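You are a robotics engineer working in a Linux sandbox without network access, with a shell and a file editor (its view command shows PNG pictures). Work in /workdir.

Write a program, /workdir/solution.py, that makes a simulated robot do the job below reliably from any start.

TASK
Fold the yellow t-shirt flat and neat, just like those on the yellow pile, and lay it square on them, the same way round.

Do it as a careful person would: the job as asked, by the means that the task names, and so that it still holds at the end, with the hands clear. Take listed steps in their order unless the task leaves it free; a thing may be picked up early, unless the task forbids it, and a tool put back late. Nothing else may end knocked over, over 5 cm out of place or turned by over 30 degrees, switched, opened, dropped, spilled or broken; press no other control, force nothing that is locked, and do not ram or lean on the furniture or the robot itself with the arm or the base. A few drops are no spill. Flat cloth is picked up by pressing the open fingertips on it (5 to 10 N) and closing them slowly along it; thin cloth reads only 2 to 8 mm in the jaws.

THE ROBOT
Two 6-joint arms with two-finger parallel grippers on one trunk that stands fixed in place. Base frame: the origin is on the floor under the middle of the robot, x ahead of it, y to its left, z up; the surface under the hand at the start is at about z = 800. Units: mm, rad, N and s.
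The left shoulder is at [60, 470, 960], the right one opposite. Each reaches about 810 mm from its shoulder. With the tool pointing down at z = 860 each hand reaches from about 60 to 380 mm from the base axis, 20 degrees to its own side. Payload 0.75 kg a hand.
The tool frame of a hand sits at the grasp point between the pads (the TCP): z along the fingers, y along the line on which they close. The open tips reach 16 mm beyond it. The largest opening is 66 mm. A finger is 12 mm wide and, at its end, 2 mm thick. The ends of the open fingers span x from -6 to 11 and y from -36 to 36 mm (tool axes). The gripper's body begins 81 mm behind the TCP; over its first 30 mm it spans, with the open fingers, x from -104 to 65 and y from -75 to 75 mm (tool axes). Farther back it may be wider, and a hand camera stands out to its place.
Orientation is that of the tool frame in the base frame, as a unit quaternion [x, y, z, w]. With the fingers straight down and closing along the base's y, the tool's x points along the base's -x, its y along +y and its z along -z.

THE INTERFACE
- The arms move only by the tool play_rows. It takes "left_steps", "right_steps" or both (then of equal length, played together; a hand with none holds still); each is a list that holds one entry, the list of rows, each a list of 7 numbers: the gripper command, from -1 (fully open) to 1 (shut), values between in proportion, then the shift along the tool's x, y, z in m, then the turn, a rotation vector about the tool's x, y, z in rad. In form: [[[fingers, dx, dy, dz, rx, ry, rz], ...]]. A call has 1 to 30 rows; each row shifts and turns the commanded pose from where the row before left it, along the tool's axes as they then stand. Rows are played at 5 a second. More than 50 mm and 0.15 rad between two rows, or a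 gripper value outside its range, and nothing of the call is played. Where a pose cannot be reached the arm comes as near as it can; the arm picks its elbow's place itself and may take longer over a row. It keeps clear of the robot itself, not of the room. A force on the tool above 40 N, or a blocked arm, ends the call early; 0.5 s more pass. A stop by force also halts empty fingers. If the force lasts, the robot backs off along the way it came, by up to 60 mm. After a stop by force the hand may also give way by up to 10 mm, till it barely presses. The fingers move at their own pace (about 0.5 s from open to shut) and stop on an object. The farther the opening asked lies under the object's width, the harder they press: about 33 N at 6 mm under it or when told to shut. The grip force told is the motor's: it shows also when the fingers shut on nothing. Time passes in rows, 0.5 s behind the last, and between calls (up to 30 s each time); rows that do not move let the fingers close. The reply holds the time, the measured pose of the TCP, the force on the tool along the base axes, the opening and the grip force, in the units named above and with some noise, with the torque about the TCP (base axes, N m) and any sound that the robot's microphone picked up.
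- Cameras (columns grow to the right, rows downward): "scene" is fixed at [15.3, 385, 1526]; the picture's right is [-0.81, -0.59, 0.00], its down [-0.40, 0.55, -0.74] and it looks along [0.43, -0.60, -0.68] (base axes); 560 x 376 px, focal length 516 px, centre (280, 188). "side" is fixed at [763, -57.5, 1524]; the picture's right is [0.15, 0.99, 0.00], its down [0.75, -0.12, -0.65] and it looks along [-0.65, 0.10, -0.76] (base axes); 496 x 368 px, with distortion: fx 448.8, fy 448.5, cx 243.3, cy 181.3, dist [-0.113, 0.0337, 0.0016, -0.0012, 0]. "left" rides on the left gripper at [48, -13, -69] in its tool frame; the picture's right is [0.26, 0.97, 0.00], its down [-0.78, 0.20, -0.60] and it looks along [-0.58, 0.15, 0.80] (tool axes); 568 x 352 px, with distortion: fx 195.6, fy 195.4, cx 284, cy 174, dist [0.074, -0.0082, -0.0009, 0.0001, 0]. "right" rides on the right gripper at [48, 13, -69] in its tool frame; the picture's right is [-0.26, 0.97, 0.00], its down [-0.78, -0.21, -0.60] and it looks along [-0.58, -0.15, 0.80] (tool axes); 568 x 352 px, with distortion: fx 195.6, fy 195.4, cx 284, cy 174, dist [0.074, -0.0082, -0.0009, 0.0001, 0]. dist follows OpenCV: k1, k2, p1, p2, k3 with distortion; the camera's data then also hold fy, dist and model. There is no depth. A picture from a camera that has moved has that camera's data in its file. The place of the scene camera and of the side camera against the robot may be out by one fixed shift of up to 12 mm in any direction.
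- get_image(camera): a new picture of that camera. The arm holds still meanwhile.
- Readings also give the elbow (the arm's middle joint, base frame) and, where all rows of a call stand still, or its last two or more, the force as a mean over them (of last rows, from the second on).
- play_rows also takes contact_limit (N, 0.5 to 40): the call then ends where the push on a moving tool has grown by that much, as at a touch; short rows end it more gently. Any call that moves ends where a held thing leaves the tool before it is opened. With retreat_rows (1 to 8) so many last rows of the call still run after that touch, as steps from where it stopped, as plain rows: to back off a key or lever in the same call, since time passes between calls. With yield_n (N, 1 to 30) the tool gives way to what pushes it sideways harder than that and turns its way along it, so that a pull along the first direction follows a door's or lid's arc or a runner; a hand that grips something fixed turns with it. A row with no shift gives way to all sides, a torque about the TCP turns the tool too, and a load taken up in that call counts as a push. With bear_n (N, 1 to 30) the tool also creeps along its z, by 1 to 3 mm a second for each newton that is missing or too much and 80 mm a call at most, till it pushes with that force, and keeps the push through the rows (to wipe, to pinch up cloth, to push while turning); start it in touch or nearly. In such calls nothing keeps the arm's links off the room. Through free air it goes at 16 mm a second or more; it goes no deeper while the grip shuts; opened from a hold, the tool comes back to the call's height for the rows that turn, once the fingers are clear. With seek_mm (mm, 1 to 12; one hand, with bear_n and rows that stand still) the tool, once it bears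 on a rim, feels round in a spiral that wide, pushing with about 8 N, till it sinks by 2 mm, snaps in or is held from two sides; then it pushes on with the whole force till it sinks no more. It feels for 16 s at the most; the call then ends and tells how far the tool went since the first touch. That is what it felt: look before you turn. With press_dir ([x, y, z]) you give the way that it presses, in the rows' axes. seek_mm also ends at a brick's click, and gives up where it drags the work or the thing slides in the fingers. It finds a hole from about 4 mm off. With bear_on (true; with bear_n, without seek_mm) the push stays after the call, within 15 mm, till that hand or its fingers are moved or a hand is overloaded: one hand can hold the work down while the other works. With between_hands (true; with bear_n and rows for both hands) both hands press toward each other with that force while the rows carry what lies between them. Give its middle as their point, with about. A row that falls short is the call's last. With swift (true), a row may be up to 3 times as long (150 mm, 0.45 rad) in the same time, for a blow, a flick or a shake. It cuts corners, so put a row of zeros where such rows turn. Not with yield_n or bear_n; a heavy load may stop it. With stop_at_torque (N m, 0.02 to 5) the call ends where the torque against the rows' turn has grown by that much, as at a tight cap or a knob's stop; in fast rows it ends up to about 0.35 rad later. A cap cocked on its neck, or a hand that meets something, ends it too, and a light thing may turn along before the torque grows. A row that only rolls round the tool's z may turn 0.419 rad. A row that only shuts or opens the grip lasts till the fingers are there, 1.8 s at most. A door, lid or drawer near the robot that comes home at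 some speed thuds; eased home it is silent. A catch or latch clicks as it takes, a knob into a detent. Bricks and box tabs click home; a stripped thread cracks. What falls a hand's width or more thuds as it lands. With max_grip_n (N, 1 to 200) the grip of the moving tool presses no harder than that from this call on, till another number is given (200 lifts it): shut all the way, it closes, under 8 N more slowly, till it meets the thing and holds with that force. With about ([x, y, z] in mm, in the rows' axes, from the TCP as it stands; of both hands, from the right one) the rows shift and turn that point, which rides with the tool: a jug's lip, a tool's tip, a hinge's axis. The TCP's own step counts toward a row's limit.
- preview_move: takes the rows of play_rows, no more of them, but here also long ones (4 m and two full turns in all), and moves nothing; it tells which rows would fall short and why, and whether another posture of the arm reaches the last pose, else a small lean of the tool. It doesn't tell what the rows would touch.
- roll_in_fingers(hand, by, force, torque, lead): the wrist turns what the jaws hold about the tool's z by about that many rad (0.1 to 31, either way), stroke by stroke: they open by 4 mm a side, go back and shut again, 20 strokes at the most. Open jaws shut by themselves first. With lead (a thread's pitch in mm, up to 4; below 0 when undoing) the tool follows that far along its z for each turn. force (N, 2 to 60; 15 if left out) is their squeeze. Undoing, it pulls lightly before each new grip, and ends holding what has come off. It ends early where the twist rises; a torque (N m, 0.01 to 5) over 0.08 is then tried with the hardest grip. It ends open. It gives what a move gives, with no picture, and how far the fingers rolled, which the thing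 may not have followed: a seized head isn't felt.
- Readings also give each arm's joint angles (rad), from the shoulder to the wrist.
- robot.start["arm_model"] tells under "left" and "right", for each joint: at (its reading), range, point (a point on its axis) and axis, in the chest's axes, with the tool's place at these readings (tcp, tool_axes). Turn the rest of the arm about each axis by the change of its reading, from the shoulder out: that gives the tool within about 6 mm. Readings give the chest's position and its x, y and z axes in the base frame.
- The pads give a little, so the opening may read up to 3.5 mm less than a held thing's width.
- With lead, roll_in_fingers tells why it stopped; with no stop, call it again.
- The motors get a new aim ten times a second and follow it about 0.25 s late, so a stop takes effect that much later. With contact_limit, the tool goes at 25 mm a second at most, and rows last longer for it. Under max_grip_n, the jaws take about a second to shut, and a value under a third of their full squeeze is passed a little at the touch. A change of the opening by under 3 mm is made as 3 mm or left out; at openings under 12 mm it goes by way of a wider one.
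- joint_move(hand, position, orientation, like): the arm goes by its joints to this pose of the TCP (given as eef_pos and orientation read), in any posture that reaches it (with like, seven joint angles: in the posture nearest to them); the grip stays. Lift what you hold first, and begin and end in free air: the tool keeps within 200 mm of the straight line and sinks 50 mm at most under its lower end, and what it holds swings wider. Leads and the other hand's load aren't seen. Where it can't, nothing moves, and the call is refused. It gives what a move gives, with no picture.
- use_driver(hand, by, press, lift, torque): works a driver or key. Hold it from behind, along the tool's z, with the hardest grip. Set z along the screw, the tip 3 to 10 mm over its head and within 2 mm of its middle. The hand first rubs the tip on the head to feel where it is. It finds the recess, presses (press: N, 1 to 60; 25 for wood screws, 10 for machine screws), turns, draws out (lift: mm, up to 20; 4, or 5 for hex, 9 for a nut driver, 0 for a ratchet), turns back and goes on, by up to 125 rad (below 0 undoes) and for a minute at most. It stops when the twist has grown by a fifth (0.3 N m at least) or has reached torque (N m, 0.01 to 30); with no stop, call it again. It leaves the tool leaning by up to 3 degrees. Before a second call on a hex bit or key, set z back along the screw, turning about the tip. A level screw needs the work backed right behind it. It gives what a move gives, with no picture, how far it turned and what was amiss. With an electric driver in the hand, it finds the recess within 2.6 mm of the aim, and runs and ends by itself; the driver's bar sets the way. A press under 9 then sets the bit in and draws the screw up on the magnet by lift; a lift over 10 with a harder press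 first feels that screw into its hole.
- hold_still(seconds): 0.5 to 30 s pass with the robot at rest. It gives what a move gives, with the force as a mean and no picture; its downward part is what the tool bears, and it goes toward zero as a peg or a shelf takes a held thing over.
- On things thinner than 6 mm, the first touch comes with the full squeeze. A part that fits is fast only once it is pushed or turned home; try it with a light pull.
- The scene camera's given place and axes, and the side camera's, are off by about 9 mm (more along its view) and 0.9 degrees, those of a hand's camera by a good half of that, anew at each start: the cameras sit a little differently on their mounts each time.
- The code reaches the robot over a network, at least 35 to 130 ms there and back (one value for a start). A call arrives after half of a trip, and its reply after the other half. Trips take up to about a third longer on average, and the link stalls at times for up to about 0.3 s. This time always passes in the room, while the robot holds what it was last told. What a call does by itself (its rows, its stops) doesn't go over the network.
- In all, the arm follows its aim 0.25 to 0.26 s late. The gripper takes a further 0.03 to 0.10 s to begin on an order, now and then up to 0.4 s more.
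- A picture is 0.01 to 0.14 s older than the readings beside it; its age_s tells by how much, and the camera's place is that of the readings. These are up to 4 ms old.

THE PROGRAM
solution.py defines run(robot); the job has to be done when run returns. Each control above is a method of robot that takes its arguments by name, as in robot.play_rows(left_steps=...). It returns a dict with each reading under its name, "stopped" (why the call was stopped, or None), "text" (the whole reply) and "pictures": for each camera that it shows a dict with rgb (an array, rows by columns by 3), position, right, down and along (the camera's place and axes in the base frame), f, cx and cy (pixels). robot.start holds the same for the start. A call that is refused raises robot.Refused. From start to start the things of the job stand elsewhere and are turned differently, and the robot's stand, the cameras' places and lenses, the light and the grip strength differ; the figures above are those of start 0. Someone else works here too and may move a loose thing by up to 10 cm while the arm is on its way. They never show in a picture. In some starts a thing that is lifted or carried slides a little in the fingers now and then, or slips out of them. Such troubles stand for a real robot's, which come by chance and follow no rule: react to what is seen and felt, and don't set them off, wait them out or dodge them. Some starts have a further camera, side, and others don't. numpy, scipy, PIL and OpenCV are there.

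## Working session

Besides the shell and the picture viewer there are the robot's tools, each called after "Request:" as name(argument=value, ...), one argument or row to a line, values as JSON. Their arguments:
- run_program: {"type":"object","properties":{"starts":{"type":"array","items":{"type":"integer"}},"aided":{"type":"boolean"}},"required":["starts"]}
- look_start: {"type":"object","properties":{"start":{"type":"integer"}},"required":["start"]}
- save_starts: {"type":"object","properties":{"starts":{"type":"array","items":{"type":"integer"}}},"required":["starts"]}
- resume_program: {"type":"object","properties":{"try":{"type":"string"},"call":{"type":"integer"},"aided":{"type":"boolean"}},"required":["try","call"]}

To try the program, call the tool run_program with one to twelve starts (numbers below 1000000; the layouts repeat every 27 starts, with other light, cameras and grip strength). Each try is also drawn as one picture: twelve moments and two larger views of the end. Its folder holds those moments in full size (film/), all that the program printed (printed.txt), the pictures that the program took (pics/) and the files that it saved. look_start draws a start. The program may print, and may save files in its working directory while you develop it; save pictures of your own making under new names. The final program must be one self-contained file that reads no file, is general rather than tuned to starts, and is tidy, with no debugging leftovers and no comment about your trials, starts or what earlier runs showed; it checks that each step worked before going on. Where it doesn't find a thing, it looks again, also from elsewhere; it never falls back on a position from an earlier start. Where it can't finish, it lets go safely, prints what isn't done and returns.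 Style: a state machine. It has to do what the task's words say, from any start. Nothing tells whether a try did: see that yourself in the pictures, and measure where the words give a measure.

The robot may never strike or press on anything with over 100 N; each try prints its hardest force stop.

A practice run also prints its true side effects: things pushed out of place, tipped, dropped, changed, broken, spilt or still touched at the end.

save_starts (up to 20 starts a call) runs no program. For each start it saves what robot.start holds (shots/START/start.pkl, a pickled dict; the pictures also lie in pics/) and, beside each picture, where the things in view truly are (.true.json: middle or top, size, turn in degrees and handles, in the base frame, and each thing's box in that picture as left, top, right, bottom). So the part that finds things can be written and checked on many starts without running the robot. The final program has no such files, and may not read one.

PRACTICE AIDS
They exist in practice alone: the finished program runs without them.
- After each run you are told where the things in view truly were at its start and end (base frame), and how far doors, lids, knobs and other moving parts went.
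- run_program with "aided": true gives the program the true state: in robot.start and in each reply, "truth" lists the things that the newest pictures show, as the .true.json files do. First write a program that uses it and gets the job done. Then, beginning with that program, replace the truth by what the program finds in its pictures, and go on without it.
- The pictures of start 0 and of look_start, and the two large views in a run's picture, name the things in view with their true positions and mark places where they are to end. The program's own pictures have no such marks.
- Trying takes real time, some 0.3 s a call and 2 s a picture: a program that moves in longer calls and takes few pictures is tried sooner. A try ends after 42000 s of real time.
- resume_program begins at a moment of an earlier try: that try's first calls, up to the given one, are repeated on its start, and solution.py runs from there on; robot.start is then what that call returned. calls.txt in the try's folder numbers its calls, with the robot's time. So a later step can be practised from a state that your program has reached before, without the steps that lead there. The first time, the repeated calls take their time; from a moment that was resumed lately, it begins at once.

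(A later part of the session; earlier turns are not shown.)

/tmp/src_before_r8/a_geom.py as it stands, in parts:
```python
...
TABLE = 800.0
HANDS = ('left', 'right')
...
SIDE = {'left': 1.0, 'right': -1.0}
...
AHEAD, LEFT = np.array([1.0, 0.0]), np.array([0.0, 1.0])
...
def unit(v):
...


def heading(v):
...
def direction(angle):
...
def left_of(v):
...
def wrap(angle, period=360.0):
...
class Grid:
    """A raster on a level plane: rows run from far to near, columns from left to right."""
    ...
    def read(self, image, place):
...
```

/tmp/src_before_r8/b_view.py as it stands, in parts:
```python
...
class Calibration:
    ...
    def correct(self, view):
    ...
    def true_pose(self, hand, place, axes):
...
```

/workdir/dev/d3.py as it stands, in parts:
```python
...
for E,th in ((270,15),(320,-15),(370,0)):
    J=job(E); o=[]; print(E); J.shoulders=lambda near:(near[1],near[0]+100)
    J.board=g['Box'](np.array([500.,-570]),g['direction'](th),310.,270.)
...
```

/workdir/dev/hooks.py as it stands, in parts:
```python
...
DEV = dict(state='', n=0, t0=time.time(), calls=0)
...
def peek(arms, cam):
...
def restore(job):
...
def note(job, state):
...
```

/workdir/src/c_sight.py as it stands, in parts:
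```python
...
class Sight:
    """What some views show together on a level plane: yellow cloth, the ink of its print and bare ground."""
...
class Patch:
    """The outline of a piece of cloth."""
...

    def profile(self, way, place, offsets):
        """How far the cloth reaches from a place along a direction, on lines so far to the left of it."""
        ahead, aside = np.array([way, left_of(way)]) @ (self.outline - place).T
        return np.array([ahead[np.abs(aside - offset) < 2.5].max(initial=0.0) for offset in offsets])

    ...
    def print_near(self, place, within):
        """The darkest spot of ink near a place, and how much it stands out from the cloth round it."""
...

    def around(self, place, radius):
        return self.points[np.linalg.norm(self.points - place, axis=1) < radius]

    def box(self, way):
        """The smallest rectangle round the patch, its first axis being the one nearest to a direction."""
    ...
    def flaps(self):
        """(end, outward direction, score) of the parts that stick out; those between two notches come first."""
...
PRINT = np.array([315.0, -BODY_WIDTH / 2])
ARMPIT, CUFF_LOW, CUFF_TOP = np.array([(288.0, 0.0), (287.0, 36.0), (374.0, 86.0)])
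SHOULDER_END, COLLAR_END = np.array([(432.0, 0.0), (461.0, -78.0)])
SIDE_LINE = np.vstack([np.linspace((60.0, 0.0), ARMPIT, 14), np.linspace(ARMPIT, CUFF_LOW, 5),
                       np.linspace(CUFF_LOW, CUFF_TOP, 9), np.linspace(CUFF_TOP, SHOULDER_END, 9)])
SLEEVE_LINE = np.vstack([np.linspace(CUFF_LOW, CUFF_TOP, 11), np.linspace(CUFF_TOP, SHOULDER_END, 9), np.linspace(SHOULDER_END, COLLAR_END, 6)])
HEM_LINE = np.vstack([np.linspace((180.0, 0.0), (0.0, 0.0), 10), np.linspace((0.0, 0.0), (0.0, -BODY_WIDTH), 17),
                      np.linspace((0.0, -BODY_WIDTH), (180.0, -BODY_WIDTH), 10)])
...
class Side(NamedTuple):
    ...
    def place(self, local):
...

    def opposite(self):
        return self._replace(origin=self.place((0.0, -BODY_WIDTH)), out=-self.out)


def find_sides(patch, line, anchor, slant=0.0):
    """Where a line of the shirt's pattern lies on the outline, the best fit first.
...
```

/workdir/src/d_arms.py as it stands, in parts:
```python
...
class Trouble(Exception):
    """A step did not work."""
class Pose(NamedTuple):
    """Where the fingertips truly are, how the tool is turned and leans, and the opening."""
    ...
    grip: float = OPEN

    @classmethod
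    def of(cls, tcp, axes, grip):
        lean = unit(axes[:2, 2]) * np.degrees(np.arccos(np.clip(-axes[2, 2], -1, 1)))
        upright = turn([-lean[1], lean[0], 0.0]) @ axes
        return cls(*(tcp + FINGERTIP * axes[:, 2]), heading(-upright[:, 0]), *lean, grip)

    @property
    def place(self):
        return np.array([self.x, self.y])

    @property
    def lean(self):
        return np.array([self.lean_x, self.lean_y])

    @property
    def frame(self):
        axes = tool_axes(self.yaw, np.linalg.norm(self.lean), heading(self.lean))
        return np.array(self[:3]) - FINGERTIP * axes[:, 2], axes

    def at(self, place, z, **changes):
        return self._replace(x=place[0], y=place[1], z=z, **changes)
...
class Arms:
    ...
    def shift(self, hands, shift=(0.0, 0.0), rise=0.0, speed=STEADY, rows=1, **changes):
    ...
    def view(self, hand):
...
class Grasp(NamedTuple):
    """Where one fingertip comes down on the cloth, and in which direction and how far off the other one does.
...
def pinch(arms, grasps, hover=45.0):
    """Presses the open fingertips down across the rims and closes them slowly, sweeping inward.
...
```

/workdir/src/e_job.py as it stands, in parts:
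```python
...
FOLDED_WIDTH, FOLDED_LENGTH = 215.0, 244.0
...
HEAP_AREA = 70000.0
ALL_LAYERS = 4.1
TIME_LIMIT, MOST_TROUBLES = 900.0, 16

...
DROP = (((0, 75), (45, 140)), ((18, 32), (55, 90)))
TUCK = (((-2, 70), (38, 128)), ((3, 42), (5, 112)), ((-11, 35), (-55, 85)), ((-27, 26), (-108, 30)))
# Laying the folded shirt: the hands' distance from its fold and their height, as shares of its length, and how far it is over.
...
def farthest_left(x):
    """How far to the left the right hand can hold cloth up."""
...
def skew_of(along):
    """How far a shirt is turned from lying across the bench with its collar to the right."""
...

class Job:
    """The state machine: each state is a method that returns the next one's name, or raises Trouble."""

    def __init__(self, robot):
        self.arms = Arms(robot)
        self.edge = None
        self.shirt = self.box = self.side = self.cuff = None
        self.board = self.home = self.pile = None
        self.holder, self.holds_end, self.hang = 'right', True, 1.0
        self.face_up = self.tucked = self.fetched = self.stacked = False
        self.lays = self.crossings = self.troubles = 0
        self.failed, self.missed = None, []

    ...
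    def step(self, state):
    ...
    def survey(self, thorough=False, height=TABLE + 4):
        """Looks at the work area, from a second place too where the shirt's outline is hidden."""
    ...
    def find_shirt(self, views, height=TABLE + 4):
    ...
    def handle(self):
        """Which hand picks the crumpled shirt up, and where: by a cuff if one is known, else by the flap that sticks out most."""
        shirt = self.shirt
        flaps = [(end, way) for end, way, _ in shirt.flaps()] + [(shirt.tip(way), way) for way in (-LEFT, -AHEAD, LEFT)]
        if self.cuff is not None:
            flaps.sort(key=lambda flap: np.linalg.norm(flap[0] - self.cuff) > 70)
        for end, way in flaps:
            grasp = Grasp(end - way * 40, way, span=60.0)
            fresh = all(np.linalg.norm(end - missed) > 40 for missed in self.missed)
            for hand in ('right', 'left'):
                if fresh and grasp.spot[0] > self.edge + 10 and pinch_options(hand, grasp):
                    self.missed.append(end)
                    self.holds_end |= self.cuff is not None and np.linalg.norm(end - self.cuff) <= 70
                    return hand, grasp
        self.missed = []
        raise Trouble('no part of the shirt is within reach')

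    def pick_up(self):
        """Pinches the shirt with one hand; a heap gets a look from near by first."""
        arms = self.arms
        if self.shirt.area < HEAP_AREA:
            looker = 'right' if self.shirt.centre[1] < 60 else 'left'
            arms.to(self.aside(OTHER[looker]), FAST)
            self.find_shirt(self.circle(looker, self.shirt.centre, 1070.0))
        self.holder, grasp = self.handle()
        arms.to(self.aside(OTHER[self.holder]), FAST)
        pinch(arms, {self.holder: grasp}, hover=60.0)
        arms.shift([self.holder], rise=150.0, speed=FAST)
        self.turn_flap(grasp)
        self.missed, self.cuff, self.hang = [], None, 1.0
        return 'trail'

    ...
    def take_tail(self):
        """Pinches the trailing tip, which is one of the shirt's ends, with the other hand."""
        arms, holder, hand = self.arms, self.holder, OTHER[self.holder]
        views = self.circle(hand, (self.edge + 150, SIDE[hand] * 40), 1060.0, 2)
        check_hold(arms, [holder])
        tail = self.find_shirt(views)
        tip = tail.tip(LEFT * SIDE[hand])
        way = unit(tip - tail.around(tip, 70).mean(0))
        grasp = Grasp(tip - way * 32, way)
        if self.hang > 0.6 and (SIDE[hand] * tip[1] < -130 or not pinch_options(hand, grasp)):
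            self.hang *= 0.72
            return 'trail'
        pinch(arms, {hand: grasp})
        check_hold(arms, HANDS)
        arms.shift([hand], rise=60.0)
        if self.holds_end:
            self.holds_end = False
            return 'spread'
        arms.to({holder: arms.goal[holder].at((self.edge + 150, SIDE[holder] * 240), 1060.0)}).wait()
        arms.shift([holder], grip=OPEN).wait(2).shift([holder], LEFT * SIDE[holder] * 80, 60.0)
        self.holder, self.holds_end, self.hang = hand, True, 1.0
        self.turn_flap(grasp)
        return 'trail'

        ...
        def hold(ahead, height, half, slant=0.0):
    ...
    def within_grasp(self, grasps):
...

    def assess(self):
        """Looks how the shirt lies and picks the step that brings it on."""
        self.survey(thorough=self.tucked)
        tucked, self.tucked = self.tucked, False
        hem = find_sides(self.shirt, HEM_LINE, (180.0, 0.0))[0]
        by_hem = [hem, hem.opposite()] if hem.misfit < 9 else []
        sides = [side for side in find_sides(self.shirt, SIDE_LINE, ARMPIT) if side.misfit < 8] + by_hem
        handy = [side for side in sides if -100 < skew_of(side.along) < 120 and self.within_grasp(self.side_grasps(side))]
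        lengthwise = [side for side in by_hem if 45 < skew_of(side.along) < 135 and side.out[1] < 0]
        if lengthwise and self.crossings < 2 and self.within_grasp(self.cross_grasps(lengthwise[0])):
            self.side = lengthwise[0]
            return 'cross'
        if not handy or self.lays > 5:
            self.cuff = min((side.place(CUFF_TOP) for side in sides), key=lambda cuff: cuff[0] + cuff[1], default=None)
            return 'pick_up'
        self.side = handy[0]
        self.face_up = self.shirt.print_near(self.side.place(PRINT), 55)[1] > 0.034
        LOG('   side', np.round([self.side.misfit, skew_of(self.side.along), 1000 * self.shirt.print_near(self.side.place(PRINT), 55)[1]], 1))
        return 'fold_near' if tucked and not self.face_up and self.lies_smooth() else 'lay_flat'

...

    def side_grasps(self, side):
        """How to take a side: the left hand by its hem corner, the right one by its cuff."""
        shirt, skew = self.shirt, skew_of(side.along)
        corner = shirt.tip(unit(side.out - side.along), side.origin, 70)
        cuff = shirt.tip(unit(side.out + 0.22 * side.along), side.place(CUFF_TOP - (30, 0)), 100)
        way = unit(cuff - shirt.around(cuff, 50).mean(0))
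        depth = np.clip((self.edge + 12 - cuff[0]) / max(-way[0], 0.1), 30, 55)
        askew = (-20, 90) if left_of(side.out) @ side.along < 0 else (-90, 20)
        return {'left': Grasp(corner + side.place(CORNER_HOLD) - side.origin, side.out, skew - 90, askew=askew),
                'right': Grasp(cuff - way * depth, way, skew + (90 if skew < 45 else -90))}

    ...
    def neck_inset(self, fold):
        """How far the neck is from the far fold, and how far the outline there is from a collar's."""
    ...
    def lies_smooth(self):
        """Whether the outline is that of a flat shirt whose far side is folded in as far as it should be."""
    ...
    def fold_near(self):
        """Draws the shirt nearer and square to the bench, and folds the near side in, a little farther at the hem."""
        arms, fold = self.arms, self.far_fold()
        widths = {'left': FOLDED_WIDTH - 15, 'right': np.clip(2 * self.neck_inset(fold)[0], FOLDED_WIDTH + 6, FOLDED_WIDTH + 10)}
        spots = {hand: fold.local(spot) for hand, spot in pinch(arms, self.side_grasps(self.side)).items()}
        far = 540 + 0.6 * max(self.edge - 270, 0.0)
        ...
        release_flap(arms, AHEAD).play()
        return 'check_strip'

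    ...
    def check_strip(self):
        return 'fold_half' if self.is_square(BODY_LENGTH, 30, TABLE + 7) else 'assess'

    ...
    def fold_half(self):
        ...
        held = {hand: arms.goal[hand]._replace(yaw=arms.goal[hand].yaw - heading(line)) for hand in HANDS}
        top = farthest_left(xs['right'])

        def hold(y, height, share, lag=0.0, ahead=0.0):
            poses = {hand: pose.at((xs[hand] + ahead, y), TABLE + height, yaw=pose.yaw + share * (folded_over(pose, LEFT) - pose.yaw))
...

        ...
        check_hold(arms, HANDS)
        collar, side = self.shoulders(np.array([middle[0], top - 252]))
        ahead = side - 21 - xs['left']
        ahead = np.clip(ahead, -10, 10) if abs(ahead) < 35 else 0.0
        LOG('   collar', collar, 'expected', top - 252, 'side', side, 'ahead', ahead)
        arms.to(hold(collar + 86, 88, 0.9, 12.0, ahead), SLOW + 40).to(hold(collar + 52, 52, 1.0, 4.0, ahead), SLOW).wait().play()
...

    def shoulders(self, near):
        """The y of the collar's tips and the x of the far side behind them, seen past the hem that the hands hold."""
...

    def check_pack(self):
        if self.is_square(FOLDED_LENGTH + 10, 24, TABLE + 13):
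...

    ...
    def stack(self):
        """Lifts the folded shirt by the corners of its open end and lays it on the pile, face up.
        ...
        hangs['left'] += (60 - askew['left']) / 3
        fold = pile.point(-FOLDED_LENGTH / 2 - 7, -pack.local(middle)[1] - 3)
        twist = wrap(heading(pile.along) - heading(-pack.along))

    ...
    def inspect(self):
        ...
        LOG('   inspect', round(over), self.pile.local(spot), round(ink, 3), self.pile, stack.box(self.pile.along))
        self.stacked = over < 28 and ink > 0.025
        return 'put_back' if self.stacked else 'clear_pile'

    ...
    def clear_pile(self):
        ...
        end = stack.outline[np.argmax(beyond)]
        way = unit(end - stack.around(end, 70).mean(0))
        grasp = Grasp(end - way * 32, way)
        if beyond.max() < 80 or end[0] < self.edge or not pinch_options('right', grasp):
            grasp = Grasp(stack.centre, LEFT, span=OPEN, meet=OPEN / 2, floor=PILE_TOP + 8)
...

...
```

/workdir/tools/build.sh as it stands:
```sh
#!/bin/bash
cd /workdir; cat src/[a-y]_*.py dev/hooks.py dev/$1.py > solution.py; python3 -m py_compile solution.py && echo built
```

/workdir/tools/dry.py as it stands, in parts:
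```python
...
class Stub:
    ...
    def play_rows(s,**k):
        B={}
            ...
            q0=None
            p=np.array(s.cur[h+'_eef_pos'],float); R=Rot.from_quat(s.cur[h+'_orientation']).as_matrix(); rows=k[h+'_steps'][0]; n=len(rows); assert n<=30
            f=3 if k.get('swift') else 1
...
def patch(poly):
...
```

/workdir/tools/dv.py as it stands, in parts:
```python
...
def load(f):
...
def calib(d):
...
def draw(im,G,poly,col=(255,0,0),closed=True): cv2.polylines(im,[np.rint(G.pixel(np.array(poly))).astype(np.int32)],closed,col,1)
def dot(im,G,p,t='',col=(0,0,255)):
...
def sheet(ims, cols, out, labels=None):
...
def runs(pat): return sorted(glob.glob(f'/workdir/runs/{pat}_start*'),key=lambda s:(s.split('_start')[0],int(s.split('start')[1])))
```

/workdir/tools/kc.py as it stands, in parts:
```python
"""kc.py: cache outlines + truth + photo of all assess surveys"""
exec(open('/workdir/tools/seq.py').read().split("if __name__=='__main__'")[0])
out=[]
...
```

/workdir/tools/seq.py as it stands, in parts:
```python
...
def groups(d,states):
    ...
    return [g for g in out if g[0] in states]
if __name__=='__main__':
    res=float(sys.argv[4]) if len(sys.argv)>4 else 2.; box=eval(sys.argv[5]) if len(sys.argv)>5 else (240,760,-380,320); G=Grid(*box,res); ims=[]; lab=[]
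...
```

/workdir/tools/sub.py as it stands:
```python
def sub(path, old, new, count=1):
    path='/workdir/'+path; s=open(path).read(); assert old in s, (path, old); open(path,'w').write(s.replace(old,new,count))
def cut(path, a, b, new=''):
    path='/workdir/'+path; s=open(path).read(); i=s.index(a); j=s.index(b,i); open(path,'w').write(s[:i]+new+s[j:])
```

View /workdir/view/a.png

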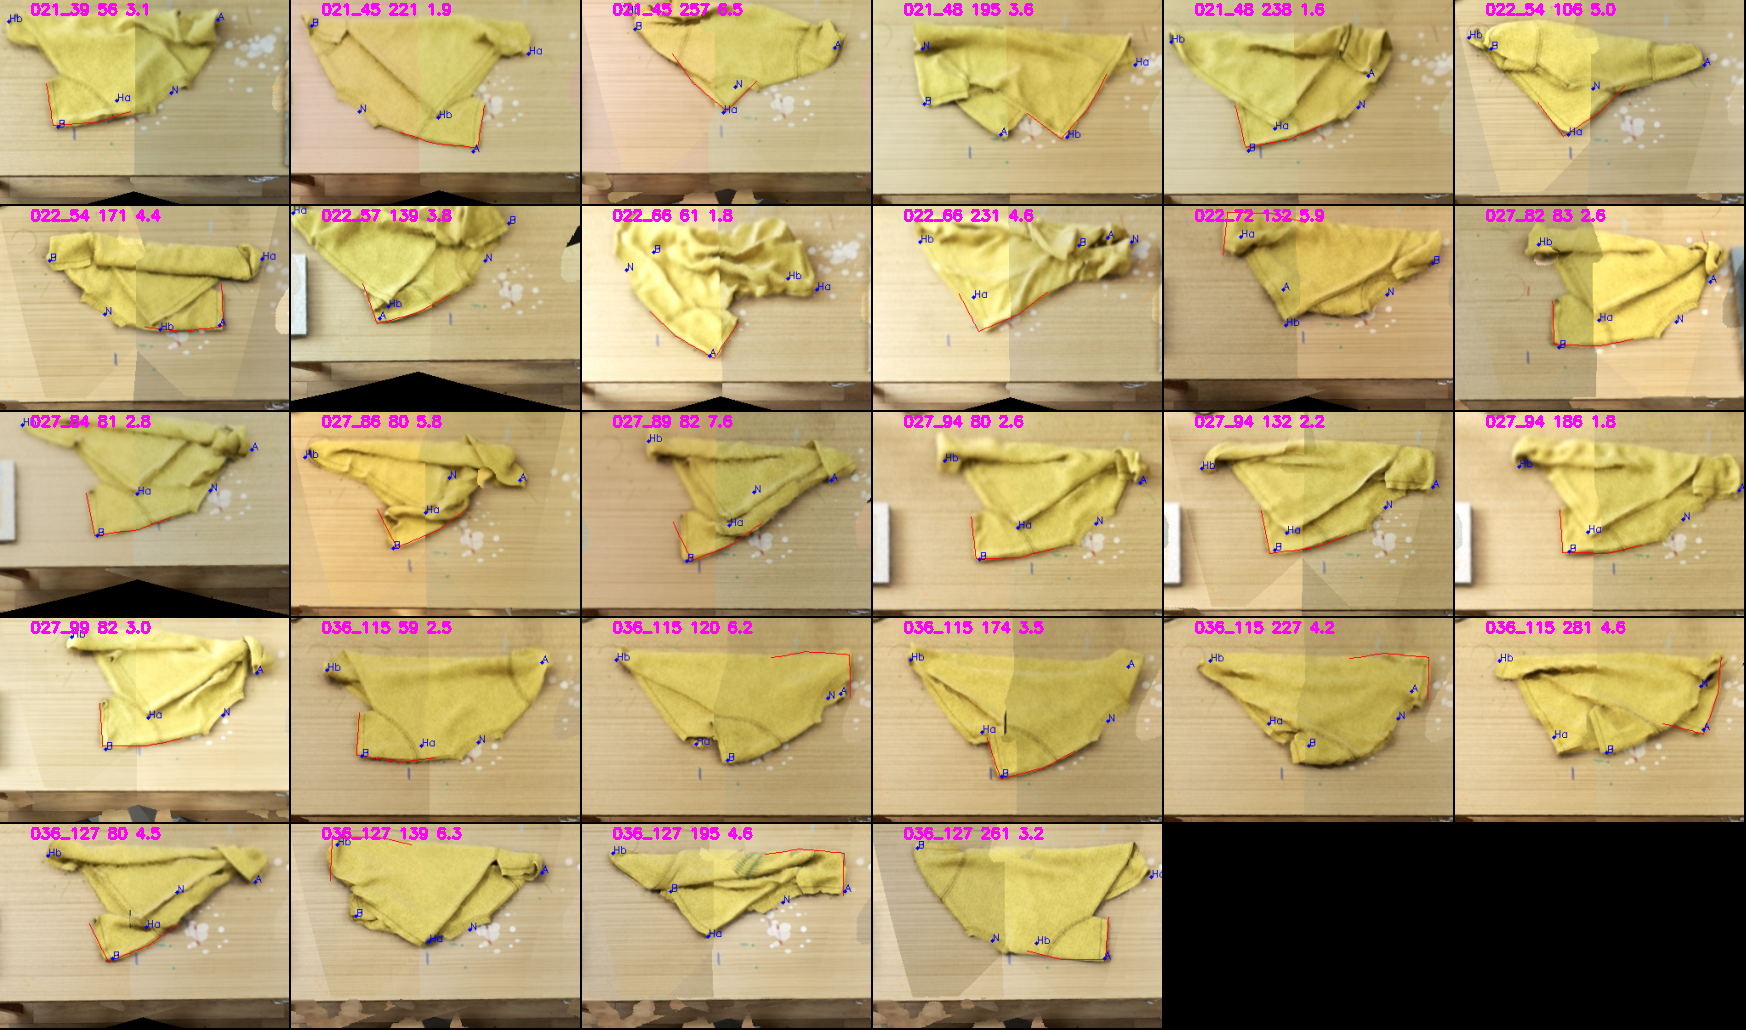

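```bash
cd /workdir; export OMP_NUM_THREADS=1; cp src/e_job.py /tmp/e_job_036.py; cat > /tmp/p.py <<'EOF'
exec(open('/workdir/tools/sub.py').read())
sub('src/c_sight.py','''    def opposite(self):
''','''    @property
    def is_right(self):
        """Whether it is on the right as one looks from the hem to the collar."""
        return left_of(self.out) @ self.along > 0

    def opposite(self):
''')
sub('src/c_sight.py','''    def profile(self, way, place, offsets):
''','''    def pointing(self, tip, radius=70.0):
        """The direction in which a tip of the outline points."""
        return unit(tip - self.points[np.linalg.norm(self.points - tip, axis=1) < radius].mean(0))

    def profile(self, way, place, offsets):
''')
sub('src/c_sight.py','''    def around(self, place, radius):
        return self.points[np.linalg.norm(self.points - place, axis=1) < radius]

''','')
sub('src/c_sight.py','SHOULDER_END, COLLAR_END = np.array([(432.0, 0.0), (461.0, -78.0)])\n','SHOULDER_END, COLLAR_END = np.array([(432.0, 0.0), (461.0, -78.0)])\nSHOULDER_SLANT = heading(COLLAR_END - CUFF_TOP)\n')
J='src/e_job.py'
sub(J,'''        self.shirt = self.box = self.side = self.cuff = None
''','''        self.shirt = self.box = self.side = self.end = self.grasps = None
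''')
sub(J,'''by a cuff if one is known, else''','''by an end if one is known, else''')
sub(J,'''        if self.cuff is not None:
            flaps.sort(key=lambda flap: np.linalg.norm(flap[0] - self.cuff) > 70)
''','''        if self.end is not None:
            flaps.sort(key=lambda flap: np.linalg.norm(flap[0] - self.end) > 70)
''')
sub(J,'''self.holds_end |= self.cuff is not None and np.linalg.norm(end - self.cuff) <= 70''','''self.holds_end |= self.end is not None and np.linalg.norm(end - self.end) <= 70''')
sub(J,'self.missed, self.cuff, self.hang = [], None, 1.0','self.missed, self.end, self.hang = [], None, 1.0')
sub(J,'''        tail = self.find_shirt(views)
        tip = tail.tip(LEFT * SIDE[hand])
        way = unit(tip - tail.around(tip, 70).mean(0))
        grasp = Grasp(tip - way * 32, way)
''','''        tail = self.find_shirt(views)
        tip = tail.tip(LEFT * SIDE[hand])
        grasp = tip_grasp(tail, tip)
''')
sub(J,'''class Job:
''','''def tip_grasp(patch, tip):
    way = patch.pointing(tip)
    return Grasp(tip - way * 32, way)


class Job:
''')
cut(J,'''    def assess(self):''','''    def side_grasps(self, side):''','''    def sides_seen(self):
        """The sides that show in the outline: whole ones, those beside the hem, and those of which only a near sleeve shows."""
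        shirt = self.shirt
        whole = [side for side in find_sides(shirt, SIDE_LINE, ARMPIT) if side.misfit < 8]
        hem = find_sides(shirt, HEM_LINE, (180.0, 0.0))[0]
        sleeves = [side for side in find_sides(shirt, SLEEVE_LINE, COLLAR_END, SHOULDER_SLANT)
                   if side.misfit < 8 and side.place(CUFF_TOP)[0] < shirt.centre[0] - 80
                   and abs(wrap(heading(side.along) + (140 if side.is_right else -140))) < 20]
        return whole, [hem, hem.opposite()] if hem.misfit < 9 else [], sleeves

    def crosswise(self, by_hem, sleeves):
        """Two ends to spread the shirt by, where it lies with its hem near or with its collar to the left."""
        for side in by_hem:
            if side.is_right and 45 < skew_of(side.along) < 135:
                yield {'left': self.side_grasps(side.opposite())['left'], 'right': self.side_grasps(side)['right']}
        for side in sleeves:
            if not side.is_right:
                yield {'left': tip_grasp(self.shirt, self.shirt.tip(LEFT)), 'right': self.side_grasps(side)['right']}

    def assess(self):
        """Looks how the shirt lies and picks the step that brings it on."""
        shirt = self.survey(thorough=self.tucked)
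        tucked, self.tucked = self.tucked, False
        whole, by_hem, sleeves = self.sides_seen()
        self.grasps = next(filter(self.within_grasp, self.crosswise(by_hem, sleeves)), None)
        if self.grasps and self.crossings < 3:
            return 'cross'
        sides = whole + by_hem + sleeves
        handy = [side for side in sides if -100 < skew_of(side.along) < 120 and self.within_grasp(self.side_grasps(side))]
        if handy:
            self.side = handy[0]
            self.face_up = shirt.print_near(self.side.place(PRINT), 55)[1] > 0.034
            LOG('   side', len(whole), len(by_hem), len(sleeves), np.round([self.side.misfit, skew_of(self.side.along), 1000 * shirt.print_near(self.side.place(PRINT), 55)[1]], 1))
            if tucked and not self.face_up and self.lies_smooth():
                return 'fold_near'
            if self.lays < 6 + self.face_up:
                return 'lay_flat'
        self.end = min((side.place(CUFF_TOP) for side in sides), key=lambda cuff: cuff[0] + cuff[1],
                       default=shirt.tip(-AHEAD) if shirt.area > HEAP_AREA else None)
        return 'pick_up'

    def cross(self):
        """Takes the shirt by two ends that lie across from each other: hanging so, it shakes its collar out."""
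        self.crossings += 1
        pinch(self.arms, self.grasps)
        self.arms.shift(HANDS, rise=70.0)
        return 'spread'

''')
sub(J,'side.origin, 70)\n','side.origin, 170)\n')
sub(J,'''        way = unit(cuff - shirt.around(cuff, 50).mean(0))
''','''        way = shirt.pointing(cuff, 50.0)
''')
sub(J,'''askew = (-20, 90) if left_of(side.out) @ side.along < 0 else (-90, 20)''','''askew = (-90, 20) if side.is_right else (-20, 90)''')
sub(J,'''        way = unit(end - stack.around(end, 70).mean(0))
        grasp = Grasp(end - way * 32, way)
''','''        grasp = tip_grasp(stack, end)
''')
sub(J,'((-27, 26), (-108, 30))','((-27, 26), (-102, 30))')
sub(J,"""{'left': FOLDED_WIDTH - 15, 'right': np.clip(2 * self.neck_inset(fold)[0], FOLDED_WIDTH + 6, FOLDED_WIDTH + 10)}""","""{'left': FOLDED_WIDTH - 19, 'right': np.clip(2 * self.neck_inset(fold)[0], FOLDED_WIDTH, FOLDED_WIDTH + 5)}""")
sub(J,'''        collar, side = self.shoulders(np.array([middle[0], top - 252]))
        ahead = side - 21 - xs['left']
        ahead = np.clip(ahead, -10, 10) if abs(ahead) < 35 else 0.0
''','''        collar, side = self.shoulders(self.look_under_hem(middle[0], top - 252), middle[0], AHEAD)
        ahead = np.clip(side - breadth / 2 + 4, -40.0, 40.0)
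''')
sub(J,'''        top = farthest_left(xs['right'])
''','''        top = farthest_left(xs['right'])
        breadth = sum(self.shoulders(self.shirt, middle[0], across)[1] for across in (AHEAD, -AHEAD))
''')
cut(J,'''    def shoulders(self, near):''','''    def check_pack(self):''','''    def look_under_hem(self, x, y):
        """The collar's end of the strip, seen past the hem that the hands hold."""
        patches = Sight([self.arms.view(hand) for hand in HANDS], Grid(x - 160, x + 190, y - 80, y + 100, 2.0), TABLE + 7).patches(1500.0)
        if not patches:
            raise Trouble('the shoulders are not in view')
        return patches[0]

    @staticmethod
    def shoulders(patch, x, across):
        """The y of the collar's tips, and how far from an x the shoulder behind them reaches along a direction."""
        collar = patch.outline[:, 1].min()
        return collar, np.median(patch.profile(across, (x, collar), np.arange(32.0, 60.0, 4.0) * across[0]))

''')
sub(J,'-FOLDED_LENGTH / 2 - 7,','-FOLDED_LENGTH / 2 - 5,')
sub(J,'self.stacked = over < 28 and','self.stacked = over < 30 and')
EOF
python3 /tmp/p.py; grep -n "around(" src/*.py; tools/build.sh r7
cat > tools/ka.py <<'EOF'
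"""ka.py: what assess decides on all cached surveys"""
import pickle,os,sys
os.makedirs('/tmp/dry',exist_ok=True); os.chdir('/tmp/dry')
exec(open('/workdir/tools/dv.py').read())
LOG=lambda *a:None
D=pickle.load(open('/tmp/kc.pk','rb')); G=Grid(230,810,-420,380,2.); S=Sight([],G); S.seen[:]=True
ims=[];lab=[]
for d in D:
    J=Job.__new__(Job); n=int(d['name'].split('_')[1])%27; J.edge=320. if n in(10,12,18,19,25) else 370. if n==3 else 270.
    J.shirt=Patch(S,d['outline']); J.survey=lambda thorough:J.shirt; J.tucked=False; J.lays=J.crossings=0; J.end=None
    r=J.assess(); w,h,s=J.sides_seen()
    kind=r+('' if r!='lay_flat' else ' whole' if any(J.side.misfit==x.misfit for x in w) else ' hem' if any(J.side.misfit==x.misfit for x in h) else ' sleeve')+(' T' if r=='cross' and h else '')
    gr=J.grasps if r=='cross' else J.side_grasps(J.side) if r=='lay_flat' else {}
    tr=np.array(d['truth']['own_corners'])[:,:2] if d['truth'] else np.zeros((4,2))
    txt=' '.join(f"{k[0]}:{['Hb','Ha','A','B'][np.linalg.norm(tr-g.spot,axis=1).argmin()]}{np.linalg.norm(tr-g.spot,axis=1).min():.0f}" for k,g in gr.items())
    if kind not in('lay_flat whole','cross T') or max(np.linalg.norm(tr-g.spot,axis=1).min() for g in gr.values())>62:
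        print(d['name'],d['t'],d['prev'],kind,txt)
        if gr:
            im=d['im'].copy()
            for g in gr.values(): draw(im,G,[g.spot,g.spot+g.way*50],(255,0,0),False); dot(im,G,g.spot,'',(255,0,0))
            if d['truth']:
                for p,n in zip(d['truth']['own_corners']+[d['truth']['neck']],['Hb','Ha','A','B','N']): dot(im,G,p,n)
            ims.append(cv2.resize(im[20:-10,30:-30],None,fx=.85,fy=.85,interpolation=cv2.INTER_AREA)); lab.append(f"{d['name']} {d['t']:.0f} {kind[:5]}{kind[8:]}")
sheet(ims,6,'/workdir/view/a.png',lab)
EOF
time python3 tools/ka.py
```

```text
built
021_39 55.6 spread pick_up 
021_39 91.0 recover pick_up 
021_39 127.4 recover pick_up 
021_39 163.8 recover pick_up 
021_45 140.3 lay_flat pick_up 
021_45 220.9 spread cross l:B7 r:A35
021_45 257.4 spread pick_up 
021_48 135.1 check_pack cross l:A117 r:Hb27
021_48 158.8 recover cross l:A118 r:Hb29
021_48 195.2 spread pick_up 
021_48 238.1 spread lay_flat sleeve l:Hb37 r:B37
021_51 168.2 check_pack cross l:A109 r:Hb22
021_51 205.7 recover pick_up 
021_51 251.4 spread cross l:A35 r:B28
022_50 75.4 lay_flat pick_up 
022_54 106.5 spread pick_up 
022_54 171.0 spread cross l:B31 r:A22
022_55 76.7 lay_flat pick_up 
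022_55 219.2 check_pack pick_up 
022_57 80.1 lay_flat pick_up 
022_57 139.0 spread lay_flat sleeve l:Ha24 r:Hb12
022_63 77.0 lay_flat pick_up 
022_63 135.3 spread lay_flat hem l:Hb38 r:B30
022_66 61.3 spread pick_up 
022_66 117.8 spread cross l:B104 r:A29
022_66 176.7 lay_flat pick_up 
022_66 231.4 spread lay_flat sleeve l:Hb42 r:Ha53
022_72 75.1 lay_flat pick_up 
022_72 131.9 spread pick_up 
022_72 191.3 spread cross l:A20 r:B34
022_72 249.0 lay_flat pick_up 
027_82 83.3 spread lay_flat sleeve l:Hb16 r:B27
027_84 80.9 spread lay_flat sleeve l:Hb37 r:B29
027_89 82.5 spread lay_flat sleeve l:Hb32 r:B32
027_94 80.3 spread lay_flat sleeve l:Hb50 r:B27
027_94 132.1 spread lay_flat sleeve l:Hb33 r:B20
027_94 186.4 spread lay_flat sleeve l:Hb45 r:B23
027_99 82.4 spread lay_flat sleeve l:Hb27 r:B33
036_110 266.9 lay_flat pick_up 
036_115 58.7 spread lay_flat sleeve l:Hb31 r:B28
036_115 120.5 spread pick_up 
036_115 174.2 spread lay_flat sleeve l:Hb30 r:B30
036_115 227.3 spread pick_up 
036_115 281.2 spread pick_up 
036_122 178.5 check_pack pick_up 
036_127 79.8 spread lay_flat sleeve l:Hb26 r:B27
036_127 139.2 spread pick_up 
036_127 195.1 spread pick_up 
036_127 261.3 spread cross l:B32 r:A28
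real	1m11.338s
user	1m10.723s
sys	0m0.584s
```

View /workdir/view/a.png

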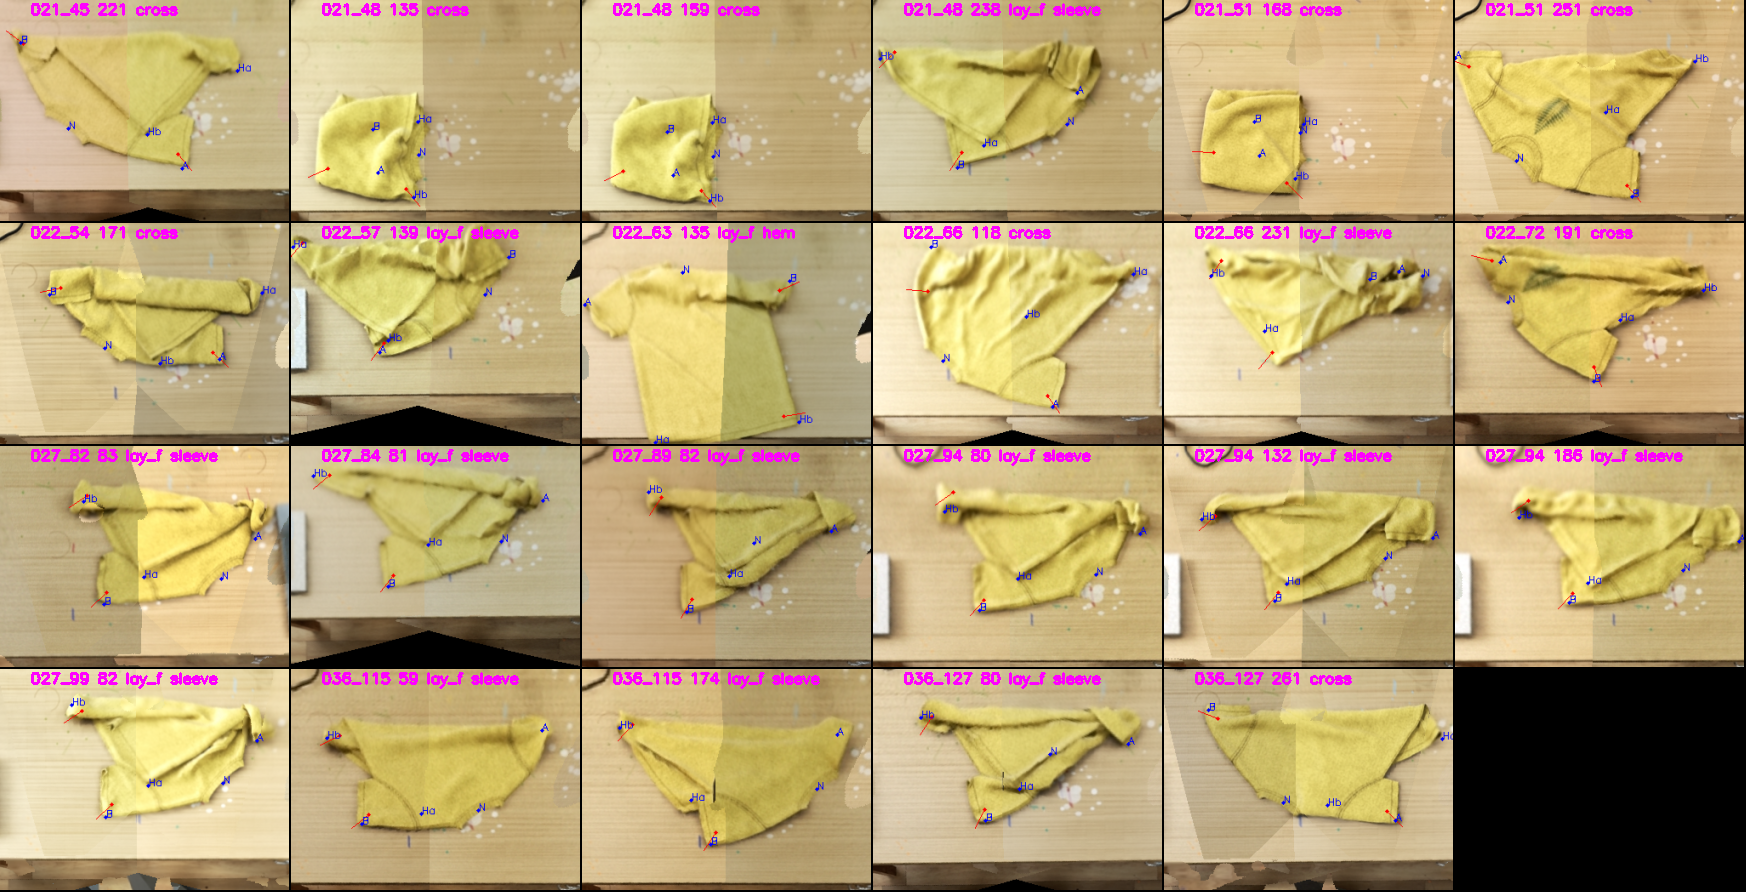

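```bash
cd /workdir; export OMP_NUM_THREADS=1; cat > /tmp/p.py <<'EOF'
exec(open('/workdir/tools/sub.py').read())
J='src/e_job.py'
sub(J,'''                   if side.misfit < 8 and side.place(CUFF_TOP)[0] < shirt.centre[0] - 80
''','''                   if side.misfit < 8 and np.ptp(shirt.outline[:, 1]) > 420 and side.place(CUFF_TOP)[0] < shirt.centre[0] - 80
''')
sub(J,'self.shirt.tip(LEFT)), ','self.shirt.tip(direction(60))), ')
sub(J,'''        ahead = np.clip(side - breadth / 2 + 4, -40.0, 40.0)
''','''        ahead = side - breadth / 2 + 4
        ahead = np.clip(ahead, -40.0, 40.0) if abs(ahead) < 60 else 0.0
''')
EOF
python3 /tmp/p.py; tools/build.sh r7; cat > /tmp/t4.py <<'EOF'
exec(open('/workdir/tools/seq.py').read().split("if __name__=='__main__'")[0])
import re
for d in runs('027')+runs('036'):
    C=calib(d); Gs=groups(d,['check_strip','fold_half'])
    for (s0,F0),(s1,F1) in zip(Gs,Gs[1:]):
        if (s0,s1)!=('check_strip','fold_half'): continue
        P=Sight([C.correct(load(f)) for f in F0],Grid(230,810,-420,380,2.),807).patches()[0]
        V=[C.correct(load(f)) for f in F1]; rep=pickle.load(open(F1[0],'rb'))['rep']
        hx=[Pose.of(*C.true_pose(h,np.array(rep[h+'_eef_pos']),Rotation.from_quat(rep[h+'_orientation']).as_matrix()),0).x for h in HANDS]; x=np.mean(hx); y=farthest_left(hx[1])-252
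        Q=Sight(V,Grid(x-160,x+190,y-80,y+100,2.),807).patches(1500.)[0]
        b=[Job.shoulders(P,x,a)[1] for a in (AHEAD,-AHEAD)]; c,s=Job.shoulders(Q,x,AHEAD)
        print(d[-12:],np.round(hx),np.round(b),round(s),'near',round(Job.shoulders(Q,x,-AHEAD)[1]),'ahead',round(s-sum(b)/2+4))
EOF
python3 /tmp/t4.py; sed -i 's/J.shoulders=lambda near:(near\[1\],near\[0\]+100)/J.look_under_hem=lambda x,y:patch([(x-110,y),(x+110,y),(x+110,y+90),(x-110,y+90)])/' dev/d3.py; python3 tools/dry.py dev/d3.py 2>&1 | cut -c1-700
```

```text
built
/027_start82 [514. 358.] [112. 108.] 100 near 116 ahead -6
/027_start84 [570. 407.] [134.  98.] 6 near 126 ahead -106
/027_start86 [522. 355.] [106. 104.] 90 near 120 ahead -11
/027_start89 [517. 359.] [108. 106.] 106 near 106 ahead 3
/027_start91 [540. 377.] [109. 111.] 100 near 116 ahead -6
/027_start99 [539. 375.] [117. 105.] 136 near 82 ahead 29
027_start101 [525. 348.] [111. 107.] 114 near 102 ahead 9
036_start112 [515. 357.] [122. 108.] 122 near 102 ahead 11
036_start114 [527. 357.] [104. 118.] 124 near 0 ahead 17
036_start119 [515. 368.] [116. 112.] 108 near 110 ahead -2
036_start122 [523. 359.] [111. 109.] 150 near 68 ahead 44
036_start133 [509. 362.] [122. 110.] 122 near 104 ahead 10
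270
   board [ 401. -199.    3.]
   board [ 500. -570.   15.]
['pick_up 12 >trail', 'trail 3 >take_tail', 'take_tail 11 >spread', 'spread 7 >assess', 'assess 2 >cross', 'assess 1 >cross', 'cross 5 >spread', 'spread 7 >assess', 'assess 2 >lay_flat', 'lay_flat 17 >assess', 'assess 4 >fold_near', 'fold_near 11 >check_strip', 'check_strip 4 >fold_half', 'fold_half 15 >check_pack', 'check_pack 4 >fetch_pile', 'fetch_pile 21 >stack', 'stack 27 >inspect', 'inspect 9 >clear_pile', 'clear_pile 21 >put_back', 'put_back 12 >assess'] 193.0
320
   board [ 411. -556.   -3.]
   board [ 393. -207.   -3.]
   board [ 463. -468.   21.]
   board [ 487. -573.   -7.]
['pick_up 13 >trail', 'trail 3 >take_tail', 'take_tail 11 >spread', 'spread 7 >assess', 'assess 2 >cross', 'assess 1 >cross', 'cross 5 >spread', 'spread 7 >assess', 'assess 2 >lay_flat', 'lay_flat 17 >assess', 'assess 4 >fold_near', 'fold_near 11 >check_strip', 'check_strip 4 >fold_half', 'fold_half 15 >check_pack', 'check_pack 4 >fetch_pile', 'fetch_pile 28 >stack', 'stack 27 >inspect', 'inspect 9 >clear_pile', 'clear_pile 22 >put_back', 'put_back 20 >assess'] 209.0
370
   board [ 455. -570.    0.]
   board [ 420. -233.    0.]
   board [ 480. -574.    8.]
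['pick_up 13 >trail', 'trail 3 >take_tail', 'take_tail 11 >spread', 'spread 7 >assess', 'assess 2 >cross', 'assess 1 >cross', 'cross 5 >spread', 'spread 7 >assess', 'assess 2 >lay_flat', 'lay_flat 16 >assess', 'assess 4 >fold_near', 'fold_near 11 >check_strip', 'check_strip 4 >fold_half', 'fold_half 14 >check_pack', 'check_pack 4 >fetch_pile', 'fetch_pile 27 >stack', 'stack 27 >inspect', 'inspect 9 >clear_pile', 'clear_pile 22 >put_back', 'put_back 12 >assess'] 199.6
```

```bash
cd /workdir; cat > dev/r9.py <<'EOF'
def run(robot):
    job = Job(robot)
    aided = 'truth' in robot.start
    state = restore(job) or 'calibrate'
    DEV['peek'] = aided
    cleared = False
    while state != 'done':
        t = job.arms.reading['time_s']
        if aided and (t > 240 and state in ('pick_up', 'lay_flat', 'cross') or cleared and state in ('pick_up', 'lay_flat', 'cross') or job.troubles > 4 or t > 420):
            print('dev stop'); break
        last, state = state, job.step(state)
        if aided and last == 'inspect' and not cleared:
            print('verdict', job.stacked)
            peek(job.arms, 'scene')
            job.stacked, cleared, state = False, True, 'clear_pile'
    note(job, state)
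EOF
sed -i 's/TIME_LIMIT, MOST_TROUBLES = 900.0, 16/TIME_LIMIT, MOST_TROUBLES = 850.0, 16/' src/e_job.py; tools/build.sh r9
```

```text
built
```

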